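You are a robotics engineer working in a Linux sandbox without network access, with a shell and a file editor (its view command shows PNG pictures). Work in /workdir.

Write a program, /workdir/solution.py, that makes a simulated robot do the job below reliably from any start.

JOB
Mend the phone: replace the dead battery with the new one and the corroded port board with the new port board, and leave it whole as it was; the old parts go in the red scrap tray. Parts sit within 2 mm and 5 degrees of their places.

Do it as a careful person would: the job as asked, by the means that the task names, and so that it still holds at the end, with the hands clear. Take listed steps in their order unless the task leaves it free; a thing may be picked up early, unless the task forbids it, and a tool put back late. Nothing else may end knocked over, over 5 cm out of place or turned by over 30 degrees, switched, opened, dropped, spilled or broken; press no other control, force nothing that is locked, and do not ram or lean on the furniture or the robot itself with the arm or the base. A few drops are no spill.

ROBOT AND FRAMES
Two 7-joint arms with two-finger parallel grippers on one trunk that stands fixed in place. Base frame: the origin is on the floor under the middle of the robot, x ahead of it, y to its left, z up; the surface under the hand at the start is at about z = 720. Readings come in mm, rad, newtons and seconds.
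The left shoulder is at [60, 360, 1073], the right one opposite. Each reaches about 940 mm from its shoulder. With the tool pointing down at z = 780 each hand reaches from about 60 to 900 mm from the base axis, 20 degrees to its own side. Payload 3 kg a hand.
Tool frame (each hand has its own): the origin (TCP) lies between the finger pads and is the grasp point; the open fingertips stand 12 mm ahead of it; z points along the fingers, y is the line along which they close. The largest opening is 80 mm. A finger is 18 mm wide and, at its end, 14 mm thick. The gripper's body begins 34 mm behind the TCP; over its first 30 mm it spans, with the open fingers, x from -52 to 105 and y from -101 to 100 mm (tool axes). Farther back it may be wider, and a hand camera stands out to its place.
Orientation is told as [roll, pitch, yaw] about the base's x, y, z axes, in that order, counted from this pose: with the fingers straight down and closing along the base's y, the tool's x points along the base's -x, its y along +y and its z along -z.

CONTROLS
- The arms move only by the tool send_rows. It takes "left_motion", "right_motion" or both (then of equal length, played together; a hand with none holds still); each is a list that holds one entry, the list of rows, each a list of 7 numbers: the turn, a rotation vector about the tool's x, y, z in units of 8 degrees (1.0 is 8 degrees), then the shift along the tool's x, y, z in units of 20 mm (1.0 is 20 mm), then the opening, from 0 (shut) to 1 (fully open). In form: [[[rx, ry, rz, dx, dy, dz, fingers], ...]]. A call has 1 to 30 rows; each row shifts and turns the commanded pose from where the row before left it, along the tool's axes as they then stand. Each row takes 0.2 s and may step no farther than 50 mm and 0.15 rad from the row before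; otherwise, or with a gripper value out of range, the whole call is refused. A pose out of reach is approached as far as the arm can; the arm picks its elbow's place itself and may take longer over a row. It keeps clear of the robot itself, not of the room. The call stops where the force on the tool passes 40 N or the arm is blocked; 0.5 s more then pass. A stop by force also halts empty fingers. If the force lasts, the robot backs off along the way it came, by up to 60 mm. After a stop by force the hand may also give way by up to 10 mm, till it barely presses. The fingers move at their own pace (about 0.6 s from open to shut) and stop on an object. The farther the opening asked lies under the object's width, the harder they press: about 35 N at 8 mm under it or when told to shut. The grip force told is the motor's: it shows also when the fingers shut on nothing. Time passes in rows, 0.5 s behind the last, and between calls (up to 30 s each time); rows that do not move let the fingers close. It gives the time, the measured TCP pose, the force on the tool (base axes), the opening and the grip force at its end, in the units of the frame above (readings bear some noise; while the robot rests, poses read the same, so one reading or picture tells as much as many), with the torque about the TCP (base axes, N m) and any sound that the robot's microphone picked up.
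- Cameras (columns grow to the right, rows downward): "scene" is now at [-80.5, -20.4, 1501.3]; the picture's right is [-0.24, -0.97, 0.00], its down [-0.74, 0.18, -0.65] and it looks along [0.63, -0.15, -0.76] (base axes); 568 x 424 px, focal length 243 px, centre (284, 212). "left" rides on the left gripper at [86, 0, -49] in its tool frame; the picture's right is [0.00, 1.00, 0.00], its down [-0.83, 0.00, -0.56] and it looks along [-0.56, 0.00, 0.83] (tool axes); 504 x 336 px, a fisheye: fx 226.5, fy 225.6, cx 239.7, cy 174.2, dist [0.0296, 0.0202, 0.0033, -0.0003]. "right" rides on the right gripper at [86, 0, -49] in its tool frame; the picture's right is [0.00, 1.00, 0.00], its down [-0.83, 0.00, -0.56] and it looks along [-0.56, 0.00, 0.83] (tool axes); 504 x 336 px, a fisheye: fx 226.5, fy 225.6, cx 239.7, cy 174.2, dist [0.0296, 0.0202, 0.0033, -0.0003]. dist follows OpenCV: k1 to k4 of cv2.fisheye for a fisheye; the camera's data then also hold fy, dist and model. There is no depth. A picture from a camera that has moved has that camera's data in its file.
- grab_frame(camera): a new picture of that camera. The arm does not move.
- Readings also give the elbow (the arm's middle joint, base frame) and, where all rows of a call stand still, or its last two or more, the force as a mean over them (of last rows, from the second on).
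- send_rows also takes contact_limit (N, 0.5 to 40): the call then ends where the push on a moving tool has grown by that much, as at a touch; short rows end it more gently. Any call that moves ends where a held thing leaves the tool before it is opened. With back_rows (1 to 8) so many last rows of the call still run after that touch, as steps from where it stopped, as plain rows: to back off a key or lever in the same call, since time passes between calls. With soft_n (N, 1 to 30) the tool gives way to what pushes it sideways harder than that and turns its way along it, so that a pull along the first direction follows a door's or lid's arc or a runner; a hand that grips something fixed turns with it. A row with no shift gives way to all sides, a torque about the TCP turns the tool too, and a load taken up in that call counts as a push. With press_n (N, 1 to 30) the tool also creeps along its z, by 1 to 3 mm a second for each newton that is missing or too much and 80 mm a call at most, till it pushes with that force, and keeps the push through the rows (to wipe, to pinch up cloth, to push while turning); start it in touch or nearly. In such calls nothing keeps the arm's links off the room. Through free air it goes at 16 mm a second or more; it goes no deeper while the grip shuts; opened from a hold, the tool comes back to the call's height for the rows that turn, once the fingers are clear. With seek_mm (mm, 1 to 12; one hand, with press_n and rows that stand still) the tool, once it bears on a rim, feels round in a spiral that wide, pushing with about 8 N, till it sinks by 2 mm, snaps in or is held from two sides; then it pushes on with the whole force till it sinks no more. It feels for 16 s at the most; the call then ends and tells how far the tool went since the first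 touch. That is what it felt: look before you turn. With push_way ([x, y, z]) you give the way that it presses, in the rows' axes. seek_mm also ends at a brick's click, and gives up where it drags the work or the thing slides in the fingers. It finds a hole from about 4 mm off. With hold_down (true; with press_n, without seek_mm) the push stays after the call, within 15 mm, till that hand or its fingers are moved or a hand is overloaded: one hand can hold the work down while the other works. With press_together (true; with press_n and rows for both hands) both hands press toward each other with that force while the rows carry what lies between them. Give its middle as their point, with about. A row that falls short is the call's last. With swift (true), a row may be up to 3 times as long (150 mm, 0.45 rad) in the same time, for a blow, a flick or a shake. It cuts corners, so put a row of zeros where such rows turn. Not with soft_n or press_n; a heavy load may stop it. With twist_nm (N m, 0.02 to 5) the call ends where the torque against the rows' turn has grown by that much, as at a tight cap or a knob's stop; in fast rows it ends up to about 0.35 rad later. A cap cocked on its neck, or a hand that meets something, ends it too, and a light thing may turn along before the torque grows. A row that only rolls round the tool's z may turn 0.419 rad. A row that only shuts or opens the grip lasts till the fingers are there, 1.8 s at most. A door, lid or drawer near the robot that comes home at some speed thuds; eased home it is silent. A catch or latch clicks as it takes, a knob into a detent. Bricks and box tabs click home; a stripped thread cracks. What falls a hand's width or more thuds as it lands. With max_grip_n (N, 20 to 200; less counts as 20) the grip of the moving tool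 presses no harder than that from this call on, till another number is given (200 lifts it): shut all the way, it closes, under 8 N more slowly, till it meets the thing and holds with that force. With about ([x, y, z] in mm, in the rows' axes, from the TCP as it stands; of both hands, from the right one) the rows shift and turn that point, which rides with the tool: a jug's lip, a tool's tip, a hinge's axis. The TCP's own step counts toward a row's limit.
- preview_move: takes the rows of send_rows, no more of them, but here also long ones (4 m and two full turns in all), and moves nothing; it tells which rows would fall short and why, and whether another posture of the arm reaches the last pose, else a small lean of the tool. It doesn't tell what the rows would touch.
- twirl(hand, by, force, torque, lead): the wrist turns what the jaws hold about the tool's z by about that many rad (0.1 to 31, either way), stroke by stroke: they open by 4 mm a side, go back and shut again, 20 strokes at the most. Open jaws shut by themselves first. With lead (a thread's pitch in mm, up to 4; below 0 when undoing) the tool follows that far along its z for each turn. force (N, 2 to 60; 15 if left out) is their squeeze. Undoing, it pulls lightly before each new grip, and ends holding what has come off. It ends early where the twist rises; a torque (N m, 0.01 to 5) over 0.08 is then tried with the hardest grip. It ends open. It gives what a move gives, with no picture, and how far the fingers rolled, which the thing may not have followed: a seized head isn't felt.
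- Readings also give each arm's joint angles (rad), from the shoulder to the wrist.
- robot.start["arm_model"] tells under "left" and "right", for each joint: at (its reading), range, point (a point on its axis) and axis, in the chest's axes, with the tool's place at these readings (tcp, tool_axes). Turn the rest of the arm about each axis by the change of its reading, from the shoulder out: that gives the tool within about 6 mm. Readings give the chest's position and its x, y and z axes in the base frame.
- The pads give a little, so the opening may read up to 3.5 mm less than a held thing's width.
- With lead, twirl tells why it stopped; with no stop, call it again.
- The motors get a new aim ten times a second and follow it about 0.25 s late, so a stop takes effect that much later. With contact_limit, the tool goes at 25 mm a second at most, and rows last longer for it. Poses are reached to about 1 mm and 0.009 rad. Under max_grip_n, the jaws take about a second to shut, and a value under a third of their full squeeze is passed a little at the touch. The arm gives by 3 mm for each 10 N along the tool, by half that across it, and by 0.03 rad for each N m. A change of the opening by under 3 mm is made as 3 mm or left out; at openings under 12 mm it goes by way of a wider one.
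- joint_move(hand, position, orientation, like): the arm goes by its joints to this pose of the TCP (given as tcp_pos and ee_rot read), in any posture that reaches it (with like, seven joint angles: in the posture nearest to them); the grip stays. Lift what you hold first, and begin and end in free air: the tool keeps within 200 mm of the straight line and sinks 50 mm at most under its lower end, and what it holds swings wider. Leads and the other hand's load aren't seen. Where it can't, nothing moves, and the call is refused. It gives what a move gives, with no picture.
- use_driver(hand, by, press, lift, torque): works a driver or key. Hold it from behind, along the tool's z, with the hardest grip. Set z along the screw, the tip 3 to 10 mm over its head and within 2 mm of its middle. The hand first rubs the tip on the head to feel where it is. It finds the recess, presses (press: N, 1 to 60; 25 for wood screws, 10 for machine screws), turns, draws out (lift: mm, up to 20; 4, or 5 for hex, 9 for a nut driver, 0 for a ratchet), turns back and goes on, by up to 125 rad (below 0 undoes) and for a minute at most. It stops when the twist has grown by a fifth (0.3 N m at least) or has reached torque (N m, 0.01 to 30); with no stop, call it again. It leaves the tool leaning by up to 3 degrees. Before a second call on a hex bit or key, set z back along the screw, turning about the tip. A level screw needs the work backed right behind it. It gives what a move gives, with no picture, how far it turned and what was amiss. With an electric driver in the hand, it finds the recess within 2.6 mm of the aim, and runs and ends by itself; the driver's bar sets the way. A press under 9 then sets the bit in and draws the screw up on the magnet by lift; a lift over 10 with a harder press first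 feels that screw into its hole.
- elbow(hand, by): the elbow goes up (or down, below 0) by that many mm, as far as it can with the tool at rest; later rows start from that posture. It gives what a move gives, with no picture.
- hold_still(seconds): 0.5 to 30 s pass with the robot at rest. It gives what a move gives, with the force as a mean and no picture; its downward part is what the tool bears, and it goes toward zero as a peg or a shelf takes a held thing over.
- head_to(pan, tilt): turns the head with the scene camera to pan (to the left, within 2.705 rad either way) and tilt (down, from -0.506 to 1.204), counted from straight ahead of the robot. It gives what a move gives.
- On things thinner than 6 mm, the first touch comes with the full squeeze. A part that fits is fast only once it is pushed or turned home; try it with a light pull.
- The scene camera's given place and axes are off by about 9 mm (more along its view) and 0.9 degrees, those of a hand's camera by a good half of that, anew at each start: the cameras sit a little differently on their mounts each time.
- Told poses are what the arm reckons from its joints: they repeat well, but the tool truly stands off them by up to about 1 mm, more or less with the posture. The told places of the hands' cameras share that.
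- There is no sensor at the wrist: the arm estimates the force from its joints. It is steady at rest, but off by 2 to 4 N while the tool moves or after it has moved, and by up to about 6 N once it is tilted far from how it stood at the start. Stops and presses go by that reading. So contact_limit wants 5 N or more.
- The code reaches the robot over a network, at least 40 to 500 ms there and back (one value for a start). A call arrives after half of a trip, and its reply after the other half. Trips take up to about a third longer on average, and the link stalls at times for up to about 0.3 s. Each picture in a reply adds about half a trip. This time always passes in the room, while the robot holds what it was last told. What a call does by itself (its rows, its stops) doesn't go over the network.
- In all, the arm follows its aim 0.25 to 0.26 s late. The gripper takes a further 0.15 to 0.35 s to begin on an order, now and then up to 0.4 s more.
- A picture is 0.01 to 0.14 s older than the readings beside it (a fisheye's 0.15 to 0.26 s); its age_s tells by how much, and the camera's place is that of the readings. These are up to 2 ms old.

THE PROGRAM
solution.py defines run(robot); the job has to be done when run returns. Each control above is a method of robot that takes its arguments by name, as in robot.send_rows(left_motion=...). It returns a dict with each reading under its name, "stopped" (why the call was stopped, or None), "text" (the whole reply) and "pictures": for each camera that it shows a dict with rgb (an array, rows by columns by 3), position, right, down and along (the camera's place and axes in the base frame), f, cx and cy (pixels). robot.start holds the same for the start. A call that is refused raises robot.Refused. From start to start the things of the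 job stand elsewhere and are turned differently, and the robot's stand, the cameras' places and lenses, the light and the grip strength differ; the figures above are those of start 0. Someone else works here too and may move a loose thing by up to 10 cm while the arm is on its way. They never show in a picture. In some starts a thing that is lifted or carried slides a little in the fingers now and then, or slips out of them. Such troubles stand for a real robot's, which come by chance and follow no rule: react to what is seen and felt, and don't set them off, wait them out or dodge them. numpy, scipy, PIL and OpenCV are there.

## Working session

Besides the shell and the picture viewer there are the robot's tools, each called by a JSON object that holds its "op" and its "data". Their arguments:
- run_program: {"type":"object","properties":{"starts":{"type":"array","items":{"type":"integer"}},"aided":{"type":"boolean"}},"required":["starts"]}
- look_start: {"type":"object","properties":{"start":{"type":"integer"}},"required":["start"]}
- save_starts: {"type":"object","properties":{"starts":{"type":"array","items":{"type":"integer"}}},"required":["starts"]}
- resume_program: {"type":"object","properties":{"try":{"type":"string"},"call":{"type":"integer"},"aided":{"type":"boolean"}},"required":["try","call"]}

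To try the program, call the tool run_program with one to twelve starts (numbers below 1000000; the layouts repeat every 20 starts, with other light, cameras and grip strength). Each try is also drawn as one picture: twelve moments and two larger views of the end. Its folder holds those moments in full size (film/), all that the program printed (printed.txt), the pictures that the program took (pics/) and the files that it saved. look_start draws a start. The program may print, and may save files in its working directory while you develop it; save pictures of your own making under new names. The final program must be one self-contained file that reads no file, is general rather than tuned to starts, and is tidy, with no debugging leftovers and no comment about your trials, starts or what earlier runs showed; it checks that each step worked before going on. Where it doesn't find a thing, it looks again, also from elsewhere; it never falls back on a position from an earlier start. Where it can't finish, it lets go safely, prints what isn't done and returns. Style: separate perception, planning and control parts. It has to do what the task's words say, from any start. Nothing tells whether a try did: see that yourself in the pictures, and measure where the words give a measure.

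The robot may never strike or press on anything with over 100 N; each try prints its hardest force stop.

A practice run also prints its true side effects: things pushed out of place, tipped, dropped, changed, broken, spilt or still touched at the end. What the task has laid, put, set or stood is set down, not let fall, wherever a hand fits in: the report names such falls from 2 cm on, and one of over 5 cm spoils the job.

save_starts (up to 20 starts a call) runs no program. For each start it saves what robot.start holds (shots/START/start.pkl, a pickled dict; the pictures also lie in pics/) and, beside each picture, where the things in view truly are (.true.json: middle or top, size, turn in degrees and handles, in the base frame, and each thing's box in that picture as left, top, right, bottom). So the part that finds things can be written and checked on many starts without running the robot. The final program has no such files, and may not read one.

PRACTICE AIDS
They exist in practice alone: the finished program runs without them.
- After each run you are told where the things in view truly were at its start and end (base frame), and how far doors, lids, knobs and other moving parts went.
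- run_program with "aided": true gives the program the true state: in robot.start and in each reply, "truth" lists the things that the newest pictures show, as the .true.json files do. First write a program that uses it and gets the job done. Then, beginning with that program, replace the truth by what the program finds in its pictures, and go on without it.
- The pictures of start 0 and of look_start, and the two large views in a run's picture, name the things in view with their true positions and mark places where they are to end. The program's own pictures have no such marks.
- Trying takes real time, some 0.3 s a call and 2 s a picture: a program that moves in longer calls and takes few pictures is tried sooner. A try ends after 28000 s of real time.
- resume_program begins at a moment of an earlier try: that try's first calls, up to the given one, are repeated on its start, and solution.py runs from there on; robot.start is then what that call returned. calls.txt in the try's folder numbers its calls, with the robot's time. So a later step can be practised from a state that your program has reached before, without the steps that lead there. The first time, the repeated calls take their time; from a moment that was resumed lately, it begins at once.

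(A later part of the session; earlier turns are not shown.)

```bash
cd /workdir && ls -la . src dev runs && cat src/a_geometry.py src/b_models.py
```

```text
.:
total 72
drwxr-xr-x 10 agent agent  4096 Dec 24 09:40 .
drwxr-xr-x 22 root  root   4096 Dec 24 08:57 ..
drwxr-xr-x  2 agent agent  4096 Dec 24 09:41 __pycache__
drwxr-xr-x  2 agent agent  4096 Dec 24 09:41 dev
drwxr-xr-x  2 agent agent  4096 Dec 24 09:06 my
drwxr-xr-x  2 agent agent  4096 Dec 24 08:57 pics
drwxr-xr-x 11 agent agent  4096 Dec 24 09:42 runs
drwxr-xr-x 22 agent agent  4096 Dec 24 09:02 shots
-rw-r--r--  1 agent agent 30691 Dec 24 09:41 solution.py
drwxr-xr-x  2 agent agent  4096 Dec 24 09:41 src
drwxr-xr-x  3 agent agent  4096 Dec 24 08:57 start0

dev:
total 80
drwxr-xr-x  2 agent agent 4096 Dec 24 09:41 .
drwxr-xr-x 10 agent agent 4096 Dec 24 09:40 ..
-rw-r--r--  1 agent agent 2841 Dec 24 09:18 base.py
-rw-r--r--  1 agent agent  413 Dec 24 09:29 cal0.py
-rw-r--r--  1 agent agent 1757 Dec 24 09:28 cal1.py
-rw-r--r--  1 agent agent 1847 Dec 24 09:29 cal2.py
-rw-r--r--  1 agent agent  770 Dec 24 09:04 e1.py
-rw-r--r--  1 agent agent  941 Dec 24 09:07 e2.py
-rw-r--r--  1 agent agent  864 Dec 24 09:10 e3.py
-rw-r--r--  1 agent agent 1163 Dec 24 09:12 e4.py
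-rw-r--r--  1 agent agent 1566 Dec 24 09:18 e5.py
-rw-r--r--  1 agent agent 2001 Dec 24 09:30 e6.py
-rw-r--r--  1 agent agent 2235 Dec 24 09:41 e7.py
-rw-r--r--  1 agent agent  540 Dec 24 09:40 g1.py
-rw-r--r--  1 agent agent 1591 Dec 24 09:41 hooks.py
-rw-r--r--  1 agent agent  256 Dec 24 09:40 m0.npy
-rw-r--r--  1 agent agent  836 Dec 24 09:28 orth.py
-rw-r--r--  1 agent agent 2431 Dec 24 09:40 pv.py
-rw-r--r--  1 agent agent 1778 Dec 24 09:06 vis.py
-rw-r--r--  1 agent agent  176 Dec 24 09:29 x0.npy

runs:
total 44
drwxr-xr-x 11 agent agent 4096 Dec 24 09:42 .
drwxr-xr-x 10 agent agent 4096 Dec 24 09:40 ..
drwxr-xr-x  3 agent agent 4096 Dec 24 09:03 002_start1
drwxr-xr-x  4 agent agent 4096 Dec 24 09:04 003_start0
drwxr-xr-x  4 agent agent 4096 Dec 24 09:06 004_start0
drwxr-xr-x  4 agent agent 4096 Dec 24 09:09 005_start0
drwxr-xr-x  4 agent agent 4096 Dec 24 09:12 006_start0
drwxr-xr-x  4 agent agent 4096 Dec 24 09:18 007_start0
drwxr-xr-x  4 agent agent 4096 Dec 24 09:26 008_start0
drwxr-xr-x  4 agent agent 4096 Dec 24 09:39 009_start0
drwxr-xr-x  4 agent agent 4096 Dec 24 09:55 010_start0

src:
total 44
drwxr-xr-x  2 agent agent  4096 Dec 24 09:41 .
drwxr-xr-x 10 agent agent  4096 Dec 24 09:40 ..
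-rw-r--r--  1 agent agent  2046 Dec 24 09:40 a_geometry.py
-rw-r--r--  1 agent agent  6205 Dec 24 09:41 b_models.py
-rw-r--r--  1 agent agent 11156 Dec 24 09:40 c_percept.py
-rw-r--r--  1 agent agent  1978 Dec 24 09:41 d_plan.py
-rw-r--r--  1 agent agent  5480 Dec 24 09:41 e_control.py
"""Mend the phone: strip it, scrap the dead battery and corroded port board, rebuild it.

The file has five parts: geometry, models of the things, perception, planning and control,
followed by the job that ties them together. Lengths are in mm, angles in rad, forces in N.
A pose is a 4 x 4 matrix.
"""
from dataclasses import dataclass

import cv2
import numpy as np
from scipy import ndimage
from scipy.optimize import least_squares
from scipy.spatial.transform import Rotation


class Failed(Exception):
    """A step did not work; the message says what was seen or felt."""


# ======================================================================================
# Geometry
# ======================================================================================

def pose(x=0.0, y=0.0, z=0.0, yaw=0.0):
    c, s = np.cos(yaw), np.sin(yaw)
    return np.array([[c, -s, 0, x], [s, c, 0, y], [0, 0, 1, z], [0, 0, 0, 1]], float)


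def motion(shift=(0, 0, 0), turn=(0, 0, 0)):
    """The pose made of a shift and a rotation vector."""
    result = np.eye(4)
    result[:3, :3] = Rotation.from_rotvec(np.array(turn, float)).as_matrix()
    result[:3, 3] = shift
    return result


def inverse(frame):
    return np.linalg.inv(frame)


def transform(frame, points):
    return np.asarray(points, float) @ frame[:3, :3].T + frame[:3, 3]


def raised(frame, by):
    return pose(z=by) @ frame


def at_height(frame, z):
    return raised(frame, z - frame[2, 3])


def yaw_of(frame):
    return np.arctan2(frame[1, 0], frame[0, 0])


def tilt_of(frame):
    return np.arccos(min(1.0, abs(frame[2, 2])))


def levelled(frame):
    return pose(*frame[:3, 3], yaw_of(frame))


def turn_of(frame):
    return Rotation.from_matrix(frame[:3, :3]).as_rotvec()


def apart(one, other):
    """Level distance between two poses."""
    return np.linalg.norm(one[:2, 3] - other[:2, 3])


def wrapped(angle):
    return (angle + np.pi) % (2 * np.pi) - np.pi


def unit(vectors):
    return vectors / (np.linalg.norm(vectors, axis=-1, keepdims=True) + 1e-12)


# ======================================================================================
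# Models. A thing's origin is the middle of its underside; x runs across the phone, y toward
# its camera end. Edges are told by a mix of red, green and blue that is higher inside.
# ======================================================================================

TEAL, BLUE, WARM, RED = (-1, 0.5, 0.5), (-1, 0, 1), (1, 0, -1), (1, -1, 0)
GREEN, LIGHT, DARK = (-1, 1, 0), (0.3, 0.3, 0.3), (-0.3, -0.3, -0.3)


@dataclass
class Edge:
    points: np.ndarray      # spots along the edge by corners of its cross-section by 3
    normals: np.ndarray
    colour: tuple
    spacing: float

    def silhouette(self, eye):
        """At each spot, the corner of the cross-section that looks outermost from eye."""
        rays = self.points - eye
        spread = np.einsum("nkc,nc->nk", rays, self.normals) / np.maximum(-rays[..., 2], 1)
        return self.points[np.arange(len(rays)), spread.argmax(axis=1)]


def edge_through(spots, normals, section, colour, spacing):
    """section is a height, or the (inset, height) corners of the side from the bottom up."""
    corners = [(0, section)] if np.isscalar(section) else section
    points = [[(*(spot - inset * normal), z) for inset, z in corners]
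              for spot, normal in zip(spots, normals)]
    return Edge(np.array(points), np.pad(normals, ((0, 0), (0, 1))), colour, spacing)


def line(start, end, section, colour, spacing=2.0):
    """A straight edge with the inside on its left."""
    run = np.subtract(end, start)
    spots = np.linspace(start, end, max(2, round(np.hypot(*run) / spacing) + 1))
    normals = np.tile(unit(run[::-1] * [1, -1]), (len(spots), 1))
    return [edge_through(spots, normals, section, colour, spacing)]


def rectangle(x0, x1, y0, y1, section, colour, corner=1.5, spacing=2.0, sides="SENW"):
    ends = {"S": ((x0 + corner, y0), (x1 - corner, y0)), "E": ((x1, y0 + corner), (x1, y1 - corner)),
            "N": ((x1 - corner, y1), (x0 + corner, y1)), "W": ((x0, y1 - corner), (x0, y0 + corner))}
    return [line(*ends[side], section, colour, spacing)[0] for side in sides]


def circle(x, y, radius, z, colour, spacing=2.0):
    angles = np.linspace(0, 2 * np.pi, round(2 * np.pi * radius / spacing), endpoint=False)
    normals = np.column_stack([np.cos(angles), np.sin(angles)])
    return [edge_through([x, y] + radius * normals, normals, z, colour, spacing)]


def box(width, length, bottom, top, y=0.0):
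    return (np.array([-width / 2, y - length / 2, bottom]), np.array([width / 2, y + length / 2, top]))


@dataclass(eq=False)
class Model:
    name: str
    size: tuple
    edges: list
    screens: tuple = ()     # boxes of the thing that may hide its own edges

    @property
    def radius(self):
        return max(np.linalg.norm(edge.points[..., :2], axis=-1).max() for edge in self.edges)


def cover_edges(z):
    side = [(0, z), (0, z + 6.7), (1.5, z + 8.6)]
    return (rectangle(-29.9, 29.9, -62.9, 62.9, side, TEAL, corner=9, spacing=4)
            + rectangle(-22.7, -5.8, 38.4, 55.2, z + 8.8, DARK, corner=5)
            + circle(0.3, 50.3, 2.1, z + 8.8, WARM))


def stripe(start, end, width, z, colour):
    side = unit(np.subtract(end, start))[::-1] * [1, -1] * width / 2
    return line(start + side, end + side, z, colour) + line(end - side, start - side, z, colour)


def bridge_outline(length):
    """The sides of a black plate that stands on a leg at either end."""
    return (rectangle(-26.5, 26.5, -length / 2, length / 2, [(0, 0), (0, 6)], DARK, sides="EW")
            + rectangle(-23, 23, -length / 2, length / 2, [(0, 5), (0, 6)], DARK, sides="NS"))


CLAMP = rectangle(-60, 60, -85, 85, [(0, 4), (0, 14), (1, 15.3)], DARK, corner=5, spacing=6)
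CLAMP_SCREENS = (box(62, 128, 28, 34.5), box(34, 152, 15.5, 33), box(18, 32, 16, 36, y=89))
MAIN_BOARD = (rectangle(-24.7, 24.7, 26, 56.5, 36.7, BLUE, sides="ESW")
              + rectangle(-3, 23, 31.5, 48, [(0, 36.7), (0, 38.2)], WARM, sides="SW")
              + rectangle(-19, -9, 28.3, 31.6, 37.5, WARM, corner=1.2))
OPEN_PHONE = Model("phone", (120, 170, 44), CLAMP + MAIN_BOARD, CLAMP_SCREENS)
CLOSED_PHONE = Model("phone", (120, 170, 44), CLAMP + cover_edges(35), CLAMP_SCREENS)
TRAY = Model("scrap tray", (130, 150, 28), rectangle(-65, 65, -75, 75, [(0, 0), (0, 28)], RED, corner=14, spacing=6))
MAT = Model("mat", (130, 170, 10), rectangle(-65, 65, -85, 85, [(0, 0), (0, 3)], WARM, corner=12, spacing=6))

COVER = Model("back cover", (60, 126, 8.8), cover_edges(0))
COIL = Model("coil plate", (53, 44, 6.2), bridge_outline(44) + circle(0, 0, 19.2, 6.2, WARM) + circle(0, 0, 7.5, 6.2, BLUE))
SPEAKER = Model("loudspeaker", (53, 19, 6.2), bridge_outline(19) + rectangle(-4, 20, -6.7, 6.7, 6.2, LIGHT, corner=2.5, spacing=1.5))
CELL_SIDE, BOARD_SIDE, SOCKET_SIDE = [(0, 0), (0, 4.6)], [(0, 0), (0, 1.6)], [(0, 1.6), (0, 3.3)]
NEW_BATTERY = Model("new battery", (44, 58, 4.6),
    rectangle(-22, 22, -29, 24, CELL_SIDE, BLUE, sides="SEW") + line((21, 24), (-7, 24), 4.6, BLUE))
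DEAD_BATTERY = Model("dead battery", (44, 58, 4.6),
    rectangle(-8, 22, 24, 29, 4.6, WARM, sides="S") + rectangle(-22, 22, 24, 29, CELL_SIDE, WARM, sides="ENW")
    + stripe((-14, 0), (14, -25), 2, 4.6, RED) + stripe((14, 0), (-14, -25), 2, 4.6, RED))
NEW_BOARD = Model("new port board", (44, 19, 3.3),
    line((21, 6.3), (12.5, 6.3), BOARD_SIDE, RED, 1.5) + line((-9, 6.3), (-21, 6.3), BOARD_SIDE, RED, 1.5)
    + line((-13, -9.5), (-6.5, -9.5), BOARD_SIDE, RED, 1.5) + line((5.5, -9.5), (14, -9.5), BOARD_SIDE, RED, 1.5)
    + rectangle(-22, 22, 1, 6.3, BOARD_SIDE, RED, 1, 1, "EW")
    + rectangle(-22, -14.5, -8.5, 0.5, SOCKET_SIDE, GREEN, 1, 1.5, "EN")
    + rectangle(-5, 4, -9.5, -2, SOCKET_SIDE, GREEN, 1, 1.5, "ENW")
    + rectangle(15, 21.5, -6, 1, SOCKET_SIDE, GREEN, 1, 1.5, "NW"))
OLD_BOARD = Model("corroded port board", (44, 19, 3.3),
    line((21, 6.3), (12.5, 6.3), BOARD_SIDE, WARM, 1.5) + line((-9, 6.3), (-21, 6.3), BOARD_SIDE, WARM, 1.5)
    + rectangle(-22, -14.5, -8.5, 0.5, SOCKET_SIDE, GREEN, 1, 1.5)
    + rectangle(-5, 4, -9.5, -2, SOCKET_SIDE, GREEN, 1, 1.5)
    + rectangle(15, 21.5, -6, 1, SOCKET_SIDE, DARK, 1, 1.5))
```

```bash
cd /workdir && cat src/c_percept.py
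```

```text
# ======================================================================================
# Perception
# ======================================================================================

NOMINAL_MOUNT = np.array([[0, -0.8272, -0.5619, 86], [1, 0, 0, 0],
                          [0, -0.5619, 0.8272, -49], [0, 0, 0, 1]])
FISHEYE_RIM = 1.03      # angle off the axis at which the lens's picture ends
FAINT_EDGE = 5.0        # grey levels; a weaker step counts as no edge
FLAT = (0, 1, 5)        # freedoms of a thing that lies on a known surface: x, y, yaw
UPRIGHT = (0, 1, 2, 5)
FREE = (0, 1, 2, 3, 4, 5)


class View:
    """A picture, the pose of its camera, and the boxes that block part of its sight."""

    def __init__(self, picture, tool=None, mount=None, blockers=()):
        self.rgb = picture["rgb"].astype(np.float32)
        self.focal = np.array([picture["f"], picture.get("fy", picture["f"])])
        self.centre = np.array([picture["cx"], picture["cy"]])
        self.distortion = picture["dist"] if picture.get("model") == "fisheye" else None
        self.tool, self.blockers = tool, list(blockers)
        if tool is None:
            self.camera = np.eye(4)
            self.camera[:3] = np.transpose([picture[key] for key in
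                                            ("right", "down", "along", "position")])
        else:
            self.camera = tool @ mount

    def project(self, points, camera=None):
        local = transform(inverse(self.camera if camera is None else camera), points)
        if self.distortion is None:
            return self.centre + self.focal * local[..., :2] / np.maximum(local[..., 2:], 1)
        radius = np.linalg.norm(local[..., :2], axis=-1, keepdims=True) + 1e-9
        angle = np.arctan2(radius, local[..., 2:])
        bent = angle * np.polyval([*self.distortion[::-1], 1], angle ** 2)
        return self.centre + self.focal * local[..., :2] * bent / radius

    def sees(self, points, blockers=()):
        """Which points lie inside the picture with no (pose, low, high) box in front."""
        pixels = self.project(points)
        seen = np.all((pixels > 3) & (pixels < np.array(self.rgb.shape[1::-1]) - 4), axis=-1)
        eye = self.camera[:3, 3]
        seen &= unit(points - eye) @ self.camera[:3, 2] > np.cos(FISHEYE_RIM)
        for frame, low, high in [*self.blockers, *blockers]:
            start = transform(inverse(frame), eye)
            ray = transform(inverse(frame), points) - start + 1e-9
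            one, other = (low - start) / ray, (high - start) / ray
            enters, leaves = np.minimum(one, other).max(-1), np.maximum(one, other).min(-1)
            seen &= ~((enters < leaves) & (enters < 1) & (leaves > 0))
        return seen

    def sample(self, pixels):
        flat = pixels.reshape(len(pixels), -1, 2).astype(np.float32)
        values = cv2.remap(self.rgb, flat, None, cv2.INTER_CUBIC, borderMode=cv2.BORDER_REPLICATE)
        return values.reshape(*pixels.shape[:-1], 3)

    def from_above(self, grid, z):
        """The picture laid on the level plane at z, and the cells that it covers."""
        points = grid.points(z)
        return self.sample(self.project(points)), self.sees(points)


@dataclass
class Grid:
    """Square cells round a centre; the first index runs along x, the second along y."""
    centre: np.ndarray
    radius: float
    cell: float

    @property
    def half(self):
        return int(np.ceil(self.radius / self.cell))

    def points(self, z):
        steps = np.arange(-self.half, self.half + 1) * self.cell
        x, y = np.meshgrid(self.centre[0] + steps, self.centre[1] + steps, indexing="ij")
        return np.dstack([x, y, np.full_like(x, z)])

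    def index(self, points):
        cells = np.rint((points[..., :2] - self.centre[:2]) / self.cell).astype(int) + self.half
        cells = np.clip(cells, 0, 2 * self.half)
        return cells[..., 0], cells[..., 1]


@dataclass
class Sighting:
    pose: np.ndarray
    score: float        # share of the visible model edges that the pictures bear out


def candidates(view, model, centre, radius, count=4):
    """Rough poses of a level thing near centre, by matching its edges at every place and yaw."""
    range_to = np.linalg.norm(view.camera[:3, 3] - centre)
    cell = max(model.radius / 28, 0.6 * range_to / view.focal[0])
    places = Grid(centre, radius, cell)
    border = int(model.radius / cell) + 2
    area = Grid(centre, (places.half + border - 0.5) * cell, cell)
    slopes, spots = {}, []
    for edge in model.edges:
        key = (edge.colour, round(edge.points[0, -1, 2] / (2 * cell)))
        if key not in slopes:
            image, seen = view.from_above(area, centre[2] + edge.points[0, -1, 2])
            smooth = cv2.GaussianBlur(image @ np.float32(edge.colour), (0, 0), 1.1)
            slope = np.array(np.gradient(smooth)) * ndimage.binary_erosion(seen, border_value=1)
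            slopes[key] = slope / (np.hypot(*slope) + np.float32(3))
        stride = max(1, round(2.5 * cell / edge.spacing))
        spots += [(slopes[key], point[-1, :2], normal[:2])
                  for point, normal in zip(edge.points[::stride], edge.normals[::stride])]
    size, yaws = 2 * places.half + 1, np.linspace(-np.pi, np.pi, 96, endpoint=False)
    scores = np.zeros((len(yaws), size, size), np.float32)
    for score, yaw in zip(scores, yaws):
        turn = pose(yaw=yaw)[:2, :2]
        for slope, point, normal in spots:
            i, j = np.rint(turn @ point / cell).astype(int) + border
            for component, weight in zip(slope, np.float32(turn @ normal)):
                score += weight * component[i:i + size, j:j + size]
    found, points = [], places.points(centre[2])
    for _ in range(count):
        k, i, j = np.unravel_index(scores.argmax(), scores.shape)
        found.append(pose(*points[i, j], yaws[k]))
        scores[np.abs(wrapped(yaws - yaws[k])) < 0.5,
               max(i - 4, 0):i + 5, max(j - 4, 0):j + 5] = -np.inf
    return found


@dataclass
class EdgeMatches:
    """Model points, and for each the spot across its edge where the picture's step lies."""
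    points: np.ndarray
    pixels: np.ndarray
    normals: np.ndarray
    weights: np.ndarray

    def misses(self, view, frame, camera=None):
        offsets = view.project(transform(frame, self.points), camera) - self.pixels
        return np.sum(offsets * self.normals, axis=1)


def match_edges(view, model, frame, reach, blockers=()):
    """Search reach pixels to both sides of each visible model edge for its step in colour."""
    eye = transform(inverse(frame), view.camera[:3, 3])
    points = np.concatenate([edge.silhouette(eye) for edge in model.edges])
    outward = np.concatenate([edge.normals for edge in model.edges])
    colours = np.concatenate([[edge.colour] * len(edge.normals) for edge in model.edges])
    own = [(frame, low, high) for low, high in model.screens]
    seen = view.sees(transform(frame, points), [*blockers, *own])
    if not seen.any():
        return EdgeMatches(np.zeros((0, 3)), np.zeros((0, 2)), np.zeros((0, 2)), np.zeros(0))
    points, outward, colours = points[seen], outward[seen], colours[seen]
    pixels, ahead, outside = (view.project(transform(frame, points + 0.3 * step))
                              for step in (0, np.cross([0, 0, 1], outward), outward))
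    along = unit(ahead - pixels)
    across = along[:, ::-1] * [1, -1]
    across *= np.sign(np.sum((outside - pixels) * across, axis=1, keepdims=True))
    offsets = np.arange(-reach - 2, reach + 2.01, 0.25)
    strips = (pixels[:, None, None] + across[:, None, None] * offsets[:, None, None]
              + along[:, None, None] * np.arange(-1.5, 2)[:, None])
    profiles = np.einsum("nsc,nc->ns", view.sample(strips).mean(axis=2), colours)
    steps = -12 * ndimage.gaussian_filter1d(profiles, 2.5, order=1, mode="nearest")
    before, middle, after = steps[:, 7:-9], steps[:, 8:-8], steps[:, 9:-7]
    peaks = np.where((middle >= before) & (middle > after), middle, 0)
    rows = np.arange(len(peaks))
    best = np.argmax(peaks * (1 - 0.4 * (offsets[8:-8] / reach) ** 2), axis=1)
    left, top, right = before[rows, best], middle[rows, best], after[rows, best]
    fine = np.clip(0.5 * (right - left) / (2 * top - left - right + 1e-9), -1, 1)
    found = pixels + across * (offsets[8:-8][best] + 0.25 * fine)[:, None]
    weights = np.clip((peaks[rows, best] - FAINT_EDGE) / (2 * FAINT_EDGE), 0, 1)
    return EdgeMatches(points, found, across, weights)


def agreement(views, matches, frame):
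    hits = np.concatenate([(np.abs(match.misses(view, frame)) < 1) & (match.weights > 0)
                           for view, match in zip(views, matches)])
    return hits.sum() / max(len(hits), 20)


def nudged(frame, values, freedoms=FREE):
    """The pose moved in its own axes; turns count in hundredths of a radian."""
    full = np.zeros(6)
    full[list(freedoms)] = values
    return frame @ motion(full[:3], full[3:] / 100)


def fit(views, model, guess, freedoms=FLAT, reaches=(6, 3, 1.5), blockers=()):
    """Refine a thing's pose till its edges lie on those in the pictures."""
    frame = guess
    for reach in reaches:
        matches = [match_edges(view, model, frame, reach, blockers) for view in views]

        def residuals(values):
            moved = nudged(frame, values, freedoms)
            return np.concatenate([0.1 * values] + [match.weights * match.misses(view, moved)
                                                    for view, match in zip(views, matches)])

        solution = least_squares(residuals, np.zeros(len(freedoms)), loss="cauchy",
                                 f_scale=reach / 3, xtol=1e-4, ftol=1e-4)
        frame = nudged(frame, solution.x, freedoms)
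    return Sighting(frame, agreement(views, matches, frame))


def detect(view, model, centre, radius, freedoms=FLAT):
    """The best sighting of a level thing within radius of centre."""
    sightings = [fit([view], model, guess, freedoms, (4, 2, 1.5))
                 for guess in candidates(view, model, np.asarray(centre, float), radius)]
    return max(sightings, key=lambda sighting: sighting.score)


def fit_mount(views, model, guess, mount):
    """Where a camera truly sits on its hand, from several views of a thing at a known height."""
    frame = guess
    starts = [fit([view], model, guess, UPRIGHT, (14, 8, 4)).pose for view in views]
    for reach in (4, 3, 1.5, 1.5):
        matches = [match_edges(view, model, start, reach) for view, start in zip(views, starts)]

        def residuals(values):
            moved, seat = nudged(frame, values[6:], FLAT), nudged(mount, values[:6])
            return np.concatenate([match.weights * match.misses(view, moved, view.tool @ seat)
                                   for view, match in zip(views, matches)])

        values = least_squares(residuals, np.zeros(9), loss="soft_l1", f_scale=0.4).x
        frame, mount = nudged(frame, values[6:], FLAT), nudged(mount, values[:6])
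        starts = [frame] * len(views)
        for view in views:
            view.camera = view.tool @ mount
    return mount, Sighting(frame, agreement(views, matches, frame))
```

```bash
cd /workdir && cat src/d_plan.py src/e_control.py dev/hooks.py dev/e7.py
```

```text
# ======================================================================================
# Planning
# ======================================================================================

WIDEST, FINGERTIP, GRIP_FORCE = 80.0, 12.0, 20
ACROSS = np.array([[0.0, 1, 0, 0], [1, 0, 0, 0], [0, 0, -1, 0], [0, 0, 0, 1]])


def hand_boxes(opening):
    """The body, pads and finger arms as (low, high) corners in the tool's frame."""
    boxes = [((-52, -101, -100), (35, 101, -34))]
    for side in (1, -1):
        for thickness, depth, back, front in ((16, 11, -10, 13), (45, 14, -40, -6)):
            inner, outer = sorted([side * (opening / 2 - 1), side * (opening / 2 + thickness)])
            boxes.append(((-depth, inner, back), (depth, outer, front)))
    return [np.array(limits, float) for limits in boxes]


class Reach:
    """What one arm can reach, reckoned from its lengths and the range of its last joint."""

    def __init__(self, start, side):
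        model = start["arm_model"][side]
        points, axes, tcp = np.array(model["point"]), np.array(model["axis"]), np.array(model["tcp"])
        self.shoulder = start["chest position"] + points[0] @ np.array(start["chest axes"])
        self.span = np.linalg.norm(points[3] - points[0]) + np.linalg.norm(points[4] - points[3])
        self.behind = abs((tcp - points[4]) @ axes[-1])
        self.beside = np.linalg.norm(np.cross(tcp - points[4], axes[-1]))
        self.sense = -np.sign(axes[-1] @ model["tool_axes"][2])
        self.limits = model["range"][-1]

    def bearing(self, tool):
        return np.arctan2(*(tool[:2, 3] - self.shoulder[:2])[::-1])

    def spin(self, wrist, tool, target):
        """The turn about the vertical from tool to target that ends nearest mid-range."""
        swing = wrapped(self.bearing(target) - self.bearing(tool))
        to_middle = swing + self.sense * (np.mean(self.limits) - wrist)
        return to_middle + wrapped(yaw_of(target) - yaw_of(tool) - to_middle)


# ======================================================================================
# Control
# ======================================================================================

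FINGERS_DOWN = np.diag([-1.0, 1, -1, 1])
ROW_SHIFT, ROW_TURN, ROWS_PER_CALL = 20.0, np.radians(8), 30
TOUCH_FORCE = 5
GIVE_ALONG, GIVE_ACROSS = 0.3, 0.15     # mm for each newton


class Arm:
    """One arm: where it is told to be (aim), where it is (tool) and what it feels and hears."""

    def __init__(self, robot, side):
        self.robot, self.side = robot, side
        self.reach = Reach(robot.start, side)
        self.mount = NOMINAL_MOUNT
        self.heard = ""
        self._read(robot.start)
        self.aim, self.grip = self.tool, min(self.opening, WIDEST)

    def _read(self, reply):
        turn = Rotation.from_euler("xyz", reply[f"{self.side}_ee_rot"]).as_rotvec()
        self.tool = motion(reply[f"{self.side}_tcp_pos"], turn) @ FINGERS_DOWN
        self.opening = reply[f"{self.side}_opening"]
        self.force = np.array(reply[f"{self.side}_ft_force"])
        self.wrist = reply[f"{self.side}_joint angles"][-1]
        self.heard += str(reply.get("heard", ""))

    def _follow(self, waypoints, **options):
        """Play one row for each waypoint; gives why the robot stopped early, or None."""
        for first in range(0, len(waypoints), ROWS_PER_CALL):
            rows, aims = [], [self.aim]
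            for waypoint in waypoints[first:first + ROWS_PER_CALL]:
                step = inverse(aims[-1]) @ waypoint
                # Rows count in hundredths, so each one takes up what the last left over.
                row = np.round([*turn_of(step) / ROW_TURN, *step[:3, 3] / ROW_SHIFT], 2)
                aims.append(aims[-1] @ motion(row[3:] * ROW_SHIFT, row[:3] * ROW_TURN))
                rows.append([*row.tolist(), float(self.grip / WIDEST)])
            reply = self.robot.send_rows(**{f"{self.side}_motion": [rows]}, **options)
            self._read(reply)
            self.aim = aims[-1]
            stop = reply["stopped"]
            if stop:
                nearest = min(aims, key=lambda aim: np.linalg.norm(aim[:3, 3] - self.tool[:3, 3]))
                on_line = "row's line" in stop and apart(nearest, self.tool) < 1.5
                self.aim = at_height(nearest, self.tool[2, 3]) if on_line else self.tool
                return stop
        return None

    def _path(self, target, shares):
        """Poses on the straight way to target, turning the way round that the wrist allows."""
        spin = self.reach.spin(self.wrist, self.aim, target)
        lean = turn_of(inverse(self.aim) @ pose(yaw=-spin) @ target)
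        shift = target[:3, 3] - self.aim[:3, 3]
        waypoints = []
        for share in shares(np.linalg.norm(shift), abs(spin) + np.linalg.norm(lean)):
            waypoint = pose(yaw=share * spin) @ self.aim @ motion(turn=share * lean)
            waypoint[:3, 3] = self.aim[:3, 3] + share * shift
            waypoints.append(waypoint)
        return waypoints

    def move(self, target, step=40.0):
        """Move through free air, easing in and out."""
        def eased(length, angle):
            count = int(max(length / step, angle / 0.14) * np.pi / 2) + 1
            return (1 - np.cos(np.pi * np.arange(1, count + 1) / count)) / 2

        for _ in range(3):
            stop = self._follow(self._path(target, eased))
            if stop:
                raise Failed(f"the {self.side} hand was {stop}")
            error = inverse(target) @ self.tool
            if np.linalg.norm(error[:3, 3]) < 3 and np.linalg.norm(turn_of(error)) < 0.025:
                return
            self.aim = self.tool
        raise Failed(f"the {self.side} hand does not reach {target[:3, 3].round()}")

    def settle(self, target, within=0.4):
        """Move to target, then nudge against the joints' friction till the reading is there."""
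        self.move(target, step=10)
        for _ in range(8):
            error = target[:3, 3] - self.tool[:3, 3]
            if np.abs(error).max() <= within:
                return
            self._follow([motion(0.6 * error) @ self.aim])

    def lower(self, z, step=0.6):
        """Creep straight down toward height z; true if something was touched on the way."""
        def even(length, _):
            count = int(length / step) + 1
            return np.arange(1, count + 1) / count

        return bool(self._follow(self._path(at_height(self.aim, z), even), contact_limit=TOUCH_FORCE))

    def open_to(self, width):
        self.grip = min(width, WIDEST)
        self._follow([self.aim] * 3)

    def close(self):
        self.grip = 0
        self._follow([self.aim] * 4, max_grip_n=GRIP_FORCE)

    def push_till_snap(self, most=30):
        """From a touch, push straight down ever harder; true once a catch is heard to take."""
        rest, self.heard = self.force, ""
        for _ in range(12):
            load = self.force - rest
            if "snap" in self.heard or load[2] > most - 2:
                break
            shift = [*np.clip(GIVE_ACROSS * load[:2], -0.6, 0.6), -4 * GIVE_ALONG]
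            if self._follow([motion(shift) @ self.aim]):
                break
        return "snap" in self.heard

    def look(self):
        picture = self.robot.grab_frame(camera=self.side)["pictures"][self.side]
        return View(picture, self.tool, self.mount,
                    [(self.tool, *limits) for limits in hand_boxes(self.opening)])



# ---- development hooks
import pickle as _pk
np.set_printoptions(suppress=True, linewidth=200, precision=2)
def desc(T): return np.r_[T[:3,3],np.degrees(Rotation.from_matrix(T[:3,:3]@(FINGERS_DOWN[:3,:3] if T[2,2]<0 else np.eye(3))).as_euler('xyz'))].round(1)
class Spy:
    def __init__(s, r): s.r=r; s.start=r.start; s.Refused=r.Refused; s.last=r.start; s.n=0; s.tag=''; s.truth={}
    def __getattr__(s, k):
        f=getattr(s.r,k)
        def call(**kw):
            d=f(**kw); s.n+=1
            for t in d.get('truth') or []: s.truth[t['name']]=t
            if 'left_tcp_pos' in d: s.last=d
            if k=='grab_frame':
                h=kw['camera']; P=dict(d['pictures'][h]); P['truth']=d.get('truth'); P['tag']=s.tag
                if h!='scene':
                    P['tcp']=np.array(s.last[h+'_tcp_pos']); P['R']=Rotation.from_euler('xyz',s.last[h+'_ee_rot']).as_matrix()@FINGERS_DOWN[:3,:3]; P['open']=s.last[h+'_opening']
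                _pk.dump(P,open('p%03d.pkl'%s.n,'wb')); LOG.write('%d pic %s %s\n'%(s.n,h,s.tag))
            elif k=='send_rows':
                h='left' if 'left_motion' in kw else 'right'
                LOG.write('%d t%.0f %s n%d %s %s o%.1f g%.0f F%s %s %s %s\n'%(s.n,d['t'],h[0],len(kw[h+'_motion'][0]),np.array(d[h+'_tcp_pos']),np.degrees(d[h+'_ee_rot']).round(1),d[h+'_opening'],d[h+'_gripper_force'],np.array(d[h+'_ft_force']),'CL' if 'contact_limit' in kw else '',d.get('heard',''),(d['stopped'] or '').replace('the force on the tool ','')[8:70]))
            LOG.flush()
            return d
        return call
LOG=open('log.txt','w')
def run(robot):
    robot=Spy(robot); a=Arm(robot,'right'); b=Arm(robot,'left')
    b.move(pose(390,360,1050)@FINGERS_DOWN)
    PH=pose(609.2,-17.5,720.1,np.pi)
    def G(T,lift): return T@pose(z=12+lift)@ACROSS
    a.move(G(PH,220))
    def views(tag,T):
        robot.tag=tag; a.grip=80
        for yaw,back,h in ((0,0,25),(0,45,45),(90,20,35),(130,45,45),(-60,0,30),(-140,30,40),(-100,45,45)):
            t=T@pose(yaw=np.radians(yaw))@pose(y=-back,z=12+h)@ACROSS
            a.move(at_height(t,max(t[2,3],800))); a.move(t); a.look(); a.move(at_height(t,max(t[2,3],800)))
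    def take(T,w,lift,touch=False):
        robot.tag='take'; a.grip=w
        a.move(at_height(G(T,0),800)); a.settle(G(T,9))
        if touch: a.lower(G(T,-3)[2,3])
        else: a.lower(G(T,lift)[2,3],1)
        a.close(); a.look(); held=inverse(a.tool)@T
        a.move(at_height(a.aim,781),5); a.look(); return held
    def put(T,held,w,push=None):
        robot.tag='put'; t=T@inverse(held)
        a.move(at_height(t,781),25); a.settle(raised(t,7)); a.look(); a.lower(t[2,3]-4); a.look(); a.open_to(w); a.move(at_height(a.aim,790),15); a.look()
        if push:
            a.open_to(20); a.settle(G(T,push+5)); a.lower(G(T,push-3)[2,3]); print(a.push_till_snap()); a.move(at_height(a.aim,800),10); a.look()
    S={'cover':PH@pose(0,0,35),'coil':PH@pose(0,-6,35.5),'spk':PH@pose(0,-49,35.5)}
    K={'cover':pose(735,10,720,np.pi),'coil':pose(620,-160,720,np.pi),'spk':pose(485,25,720,np.pi)}
    NB,NP=pose(451.4,-166.7,730,np.radians(-145)),pose(410.4,-91.7,730,np.radians(-160))
    views('nb',NB); views('np',NP)
    put(K['cover'],take(S['cover'],70,1.5),70); views('open1',PH@pose(z=40))
    put(K['coil'],take(S['coil'],62,1.8),62)
    put(K['spk'],take(S['spk'],62,1.8),62); views('spk',K['spk']); views('open2',PH@pose(y=-25,z=40))
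    put(pose(805,-175,724,np.pi),take(S['coil'],47,1.8,True),54)
    put(pose(805,-110,724,np.pi),take(S['spk'],47,1.8,True),54); views('open3',PH@pose(y=20,z=40))
    put(S['spk'],take(NP,54,0.8),52); put(S['coil'],take(NB,54,1.2),52); views('open4',PH@pose(y=-25,z=40))
    put(S['spk'],take(K['spk'],62,1.8),62,6.2); put(S['coil'],take(K['coil'],62,1.8),62,6.2); put(S['cover'],take(K['cover'],70,1.8),70,8.8)
```

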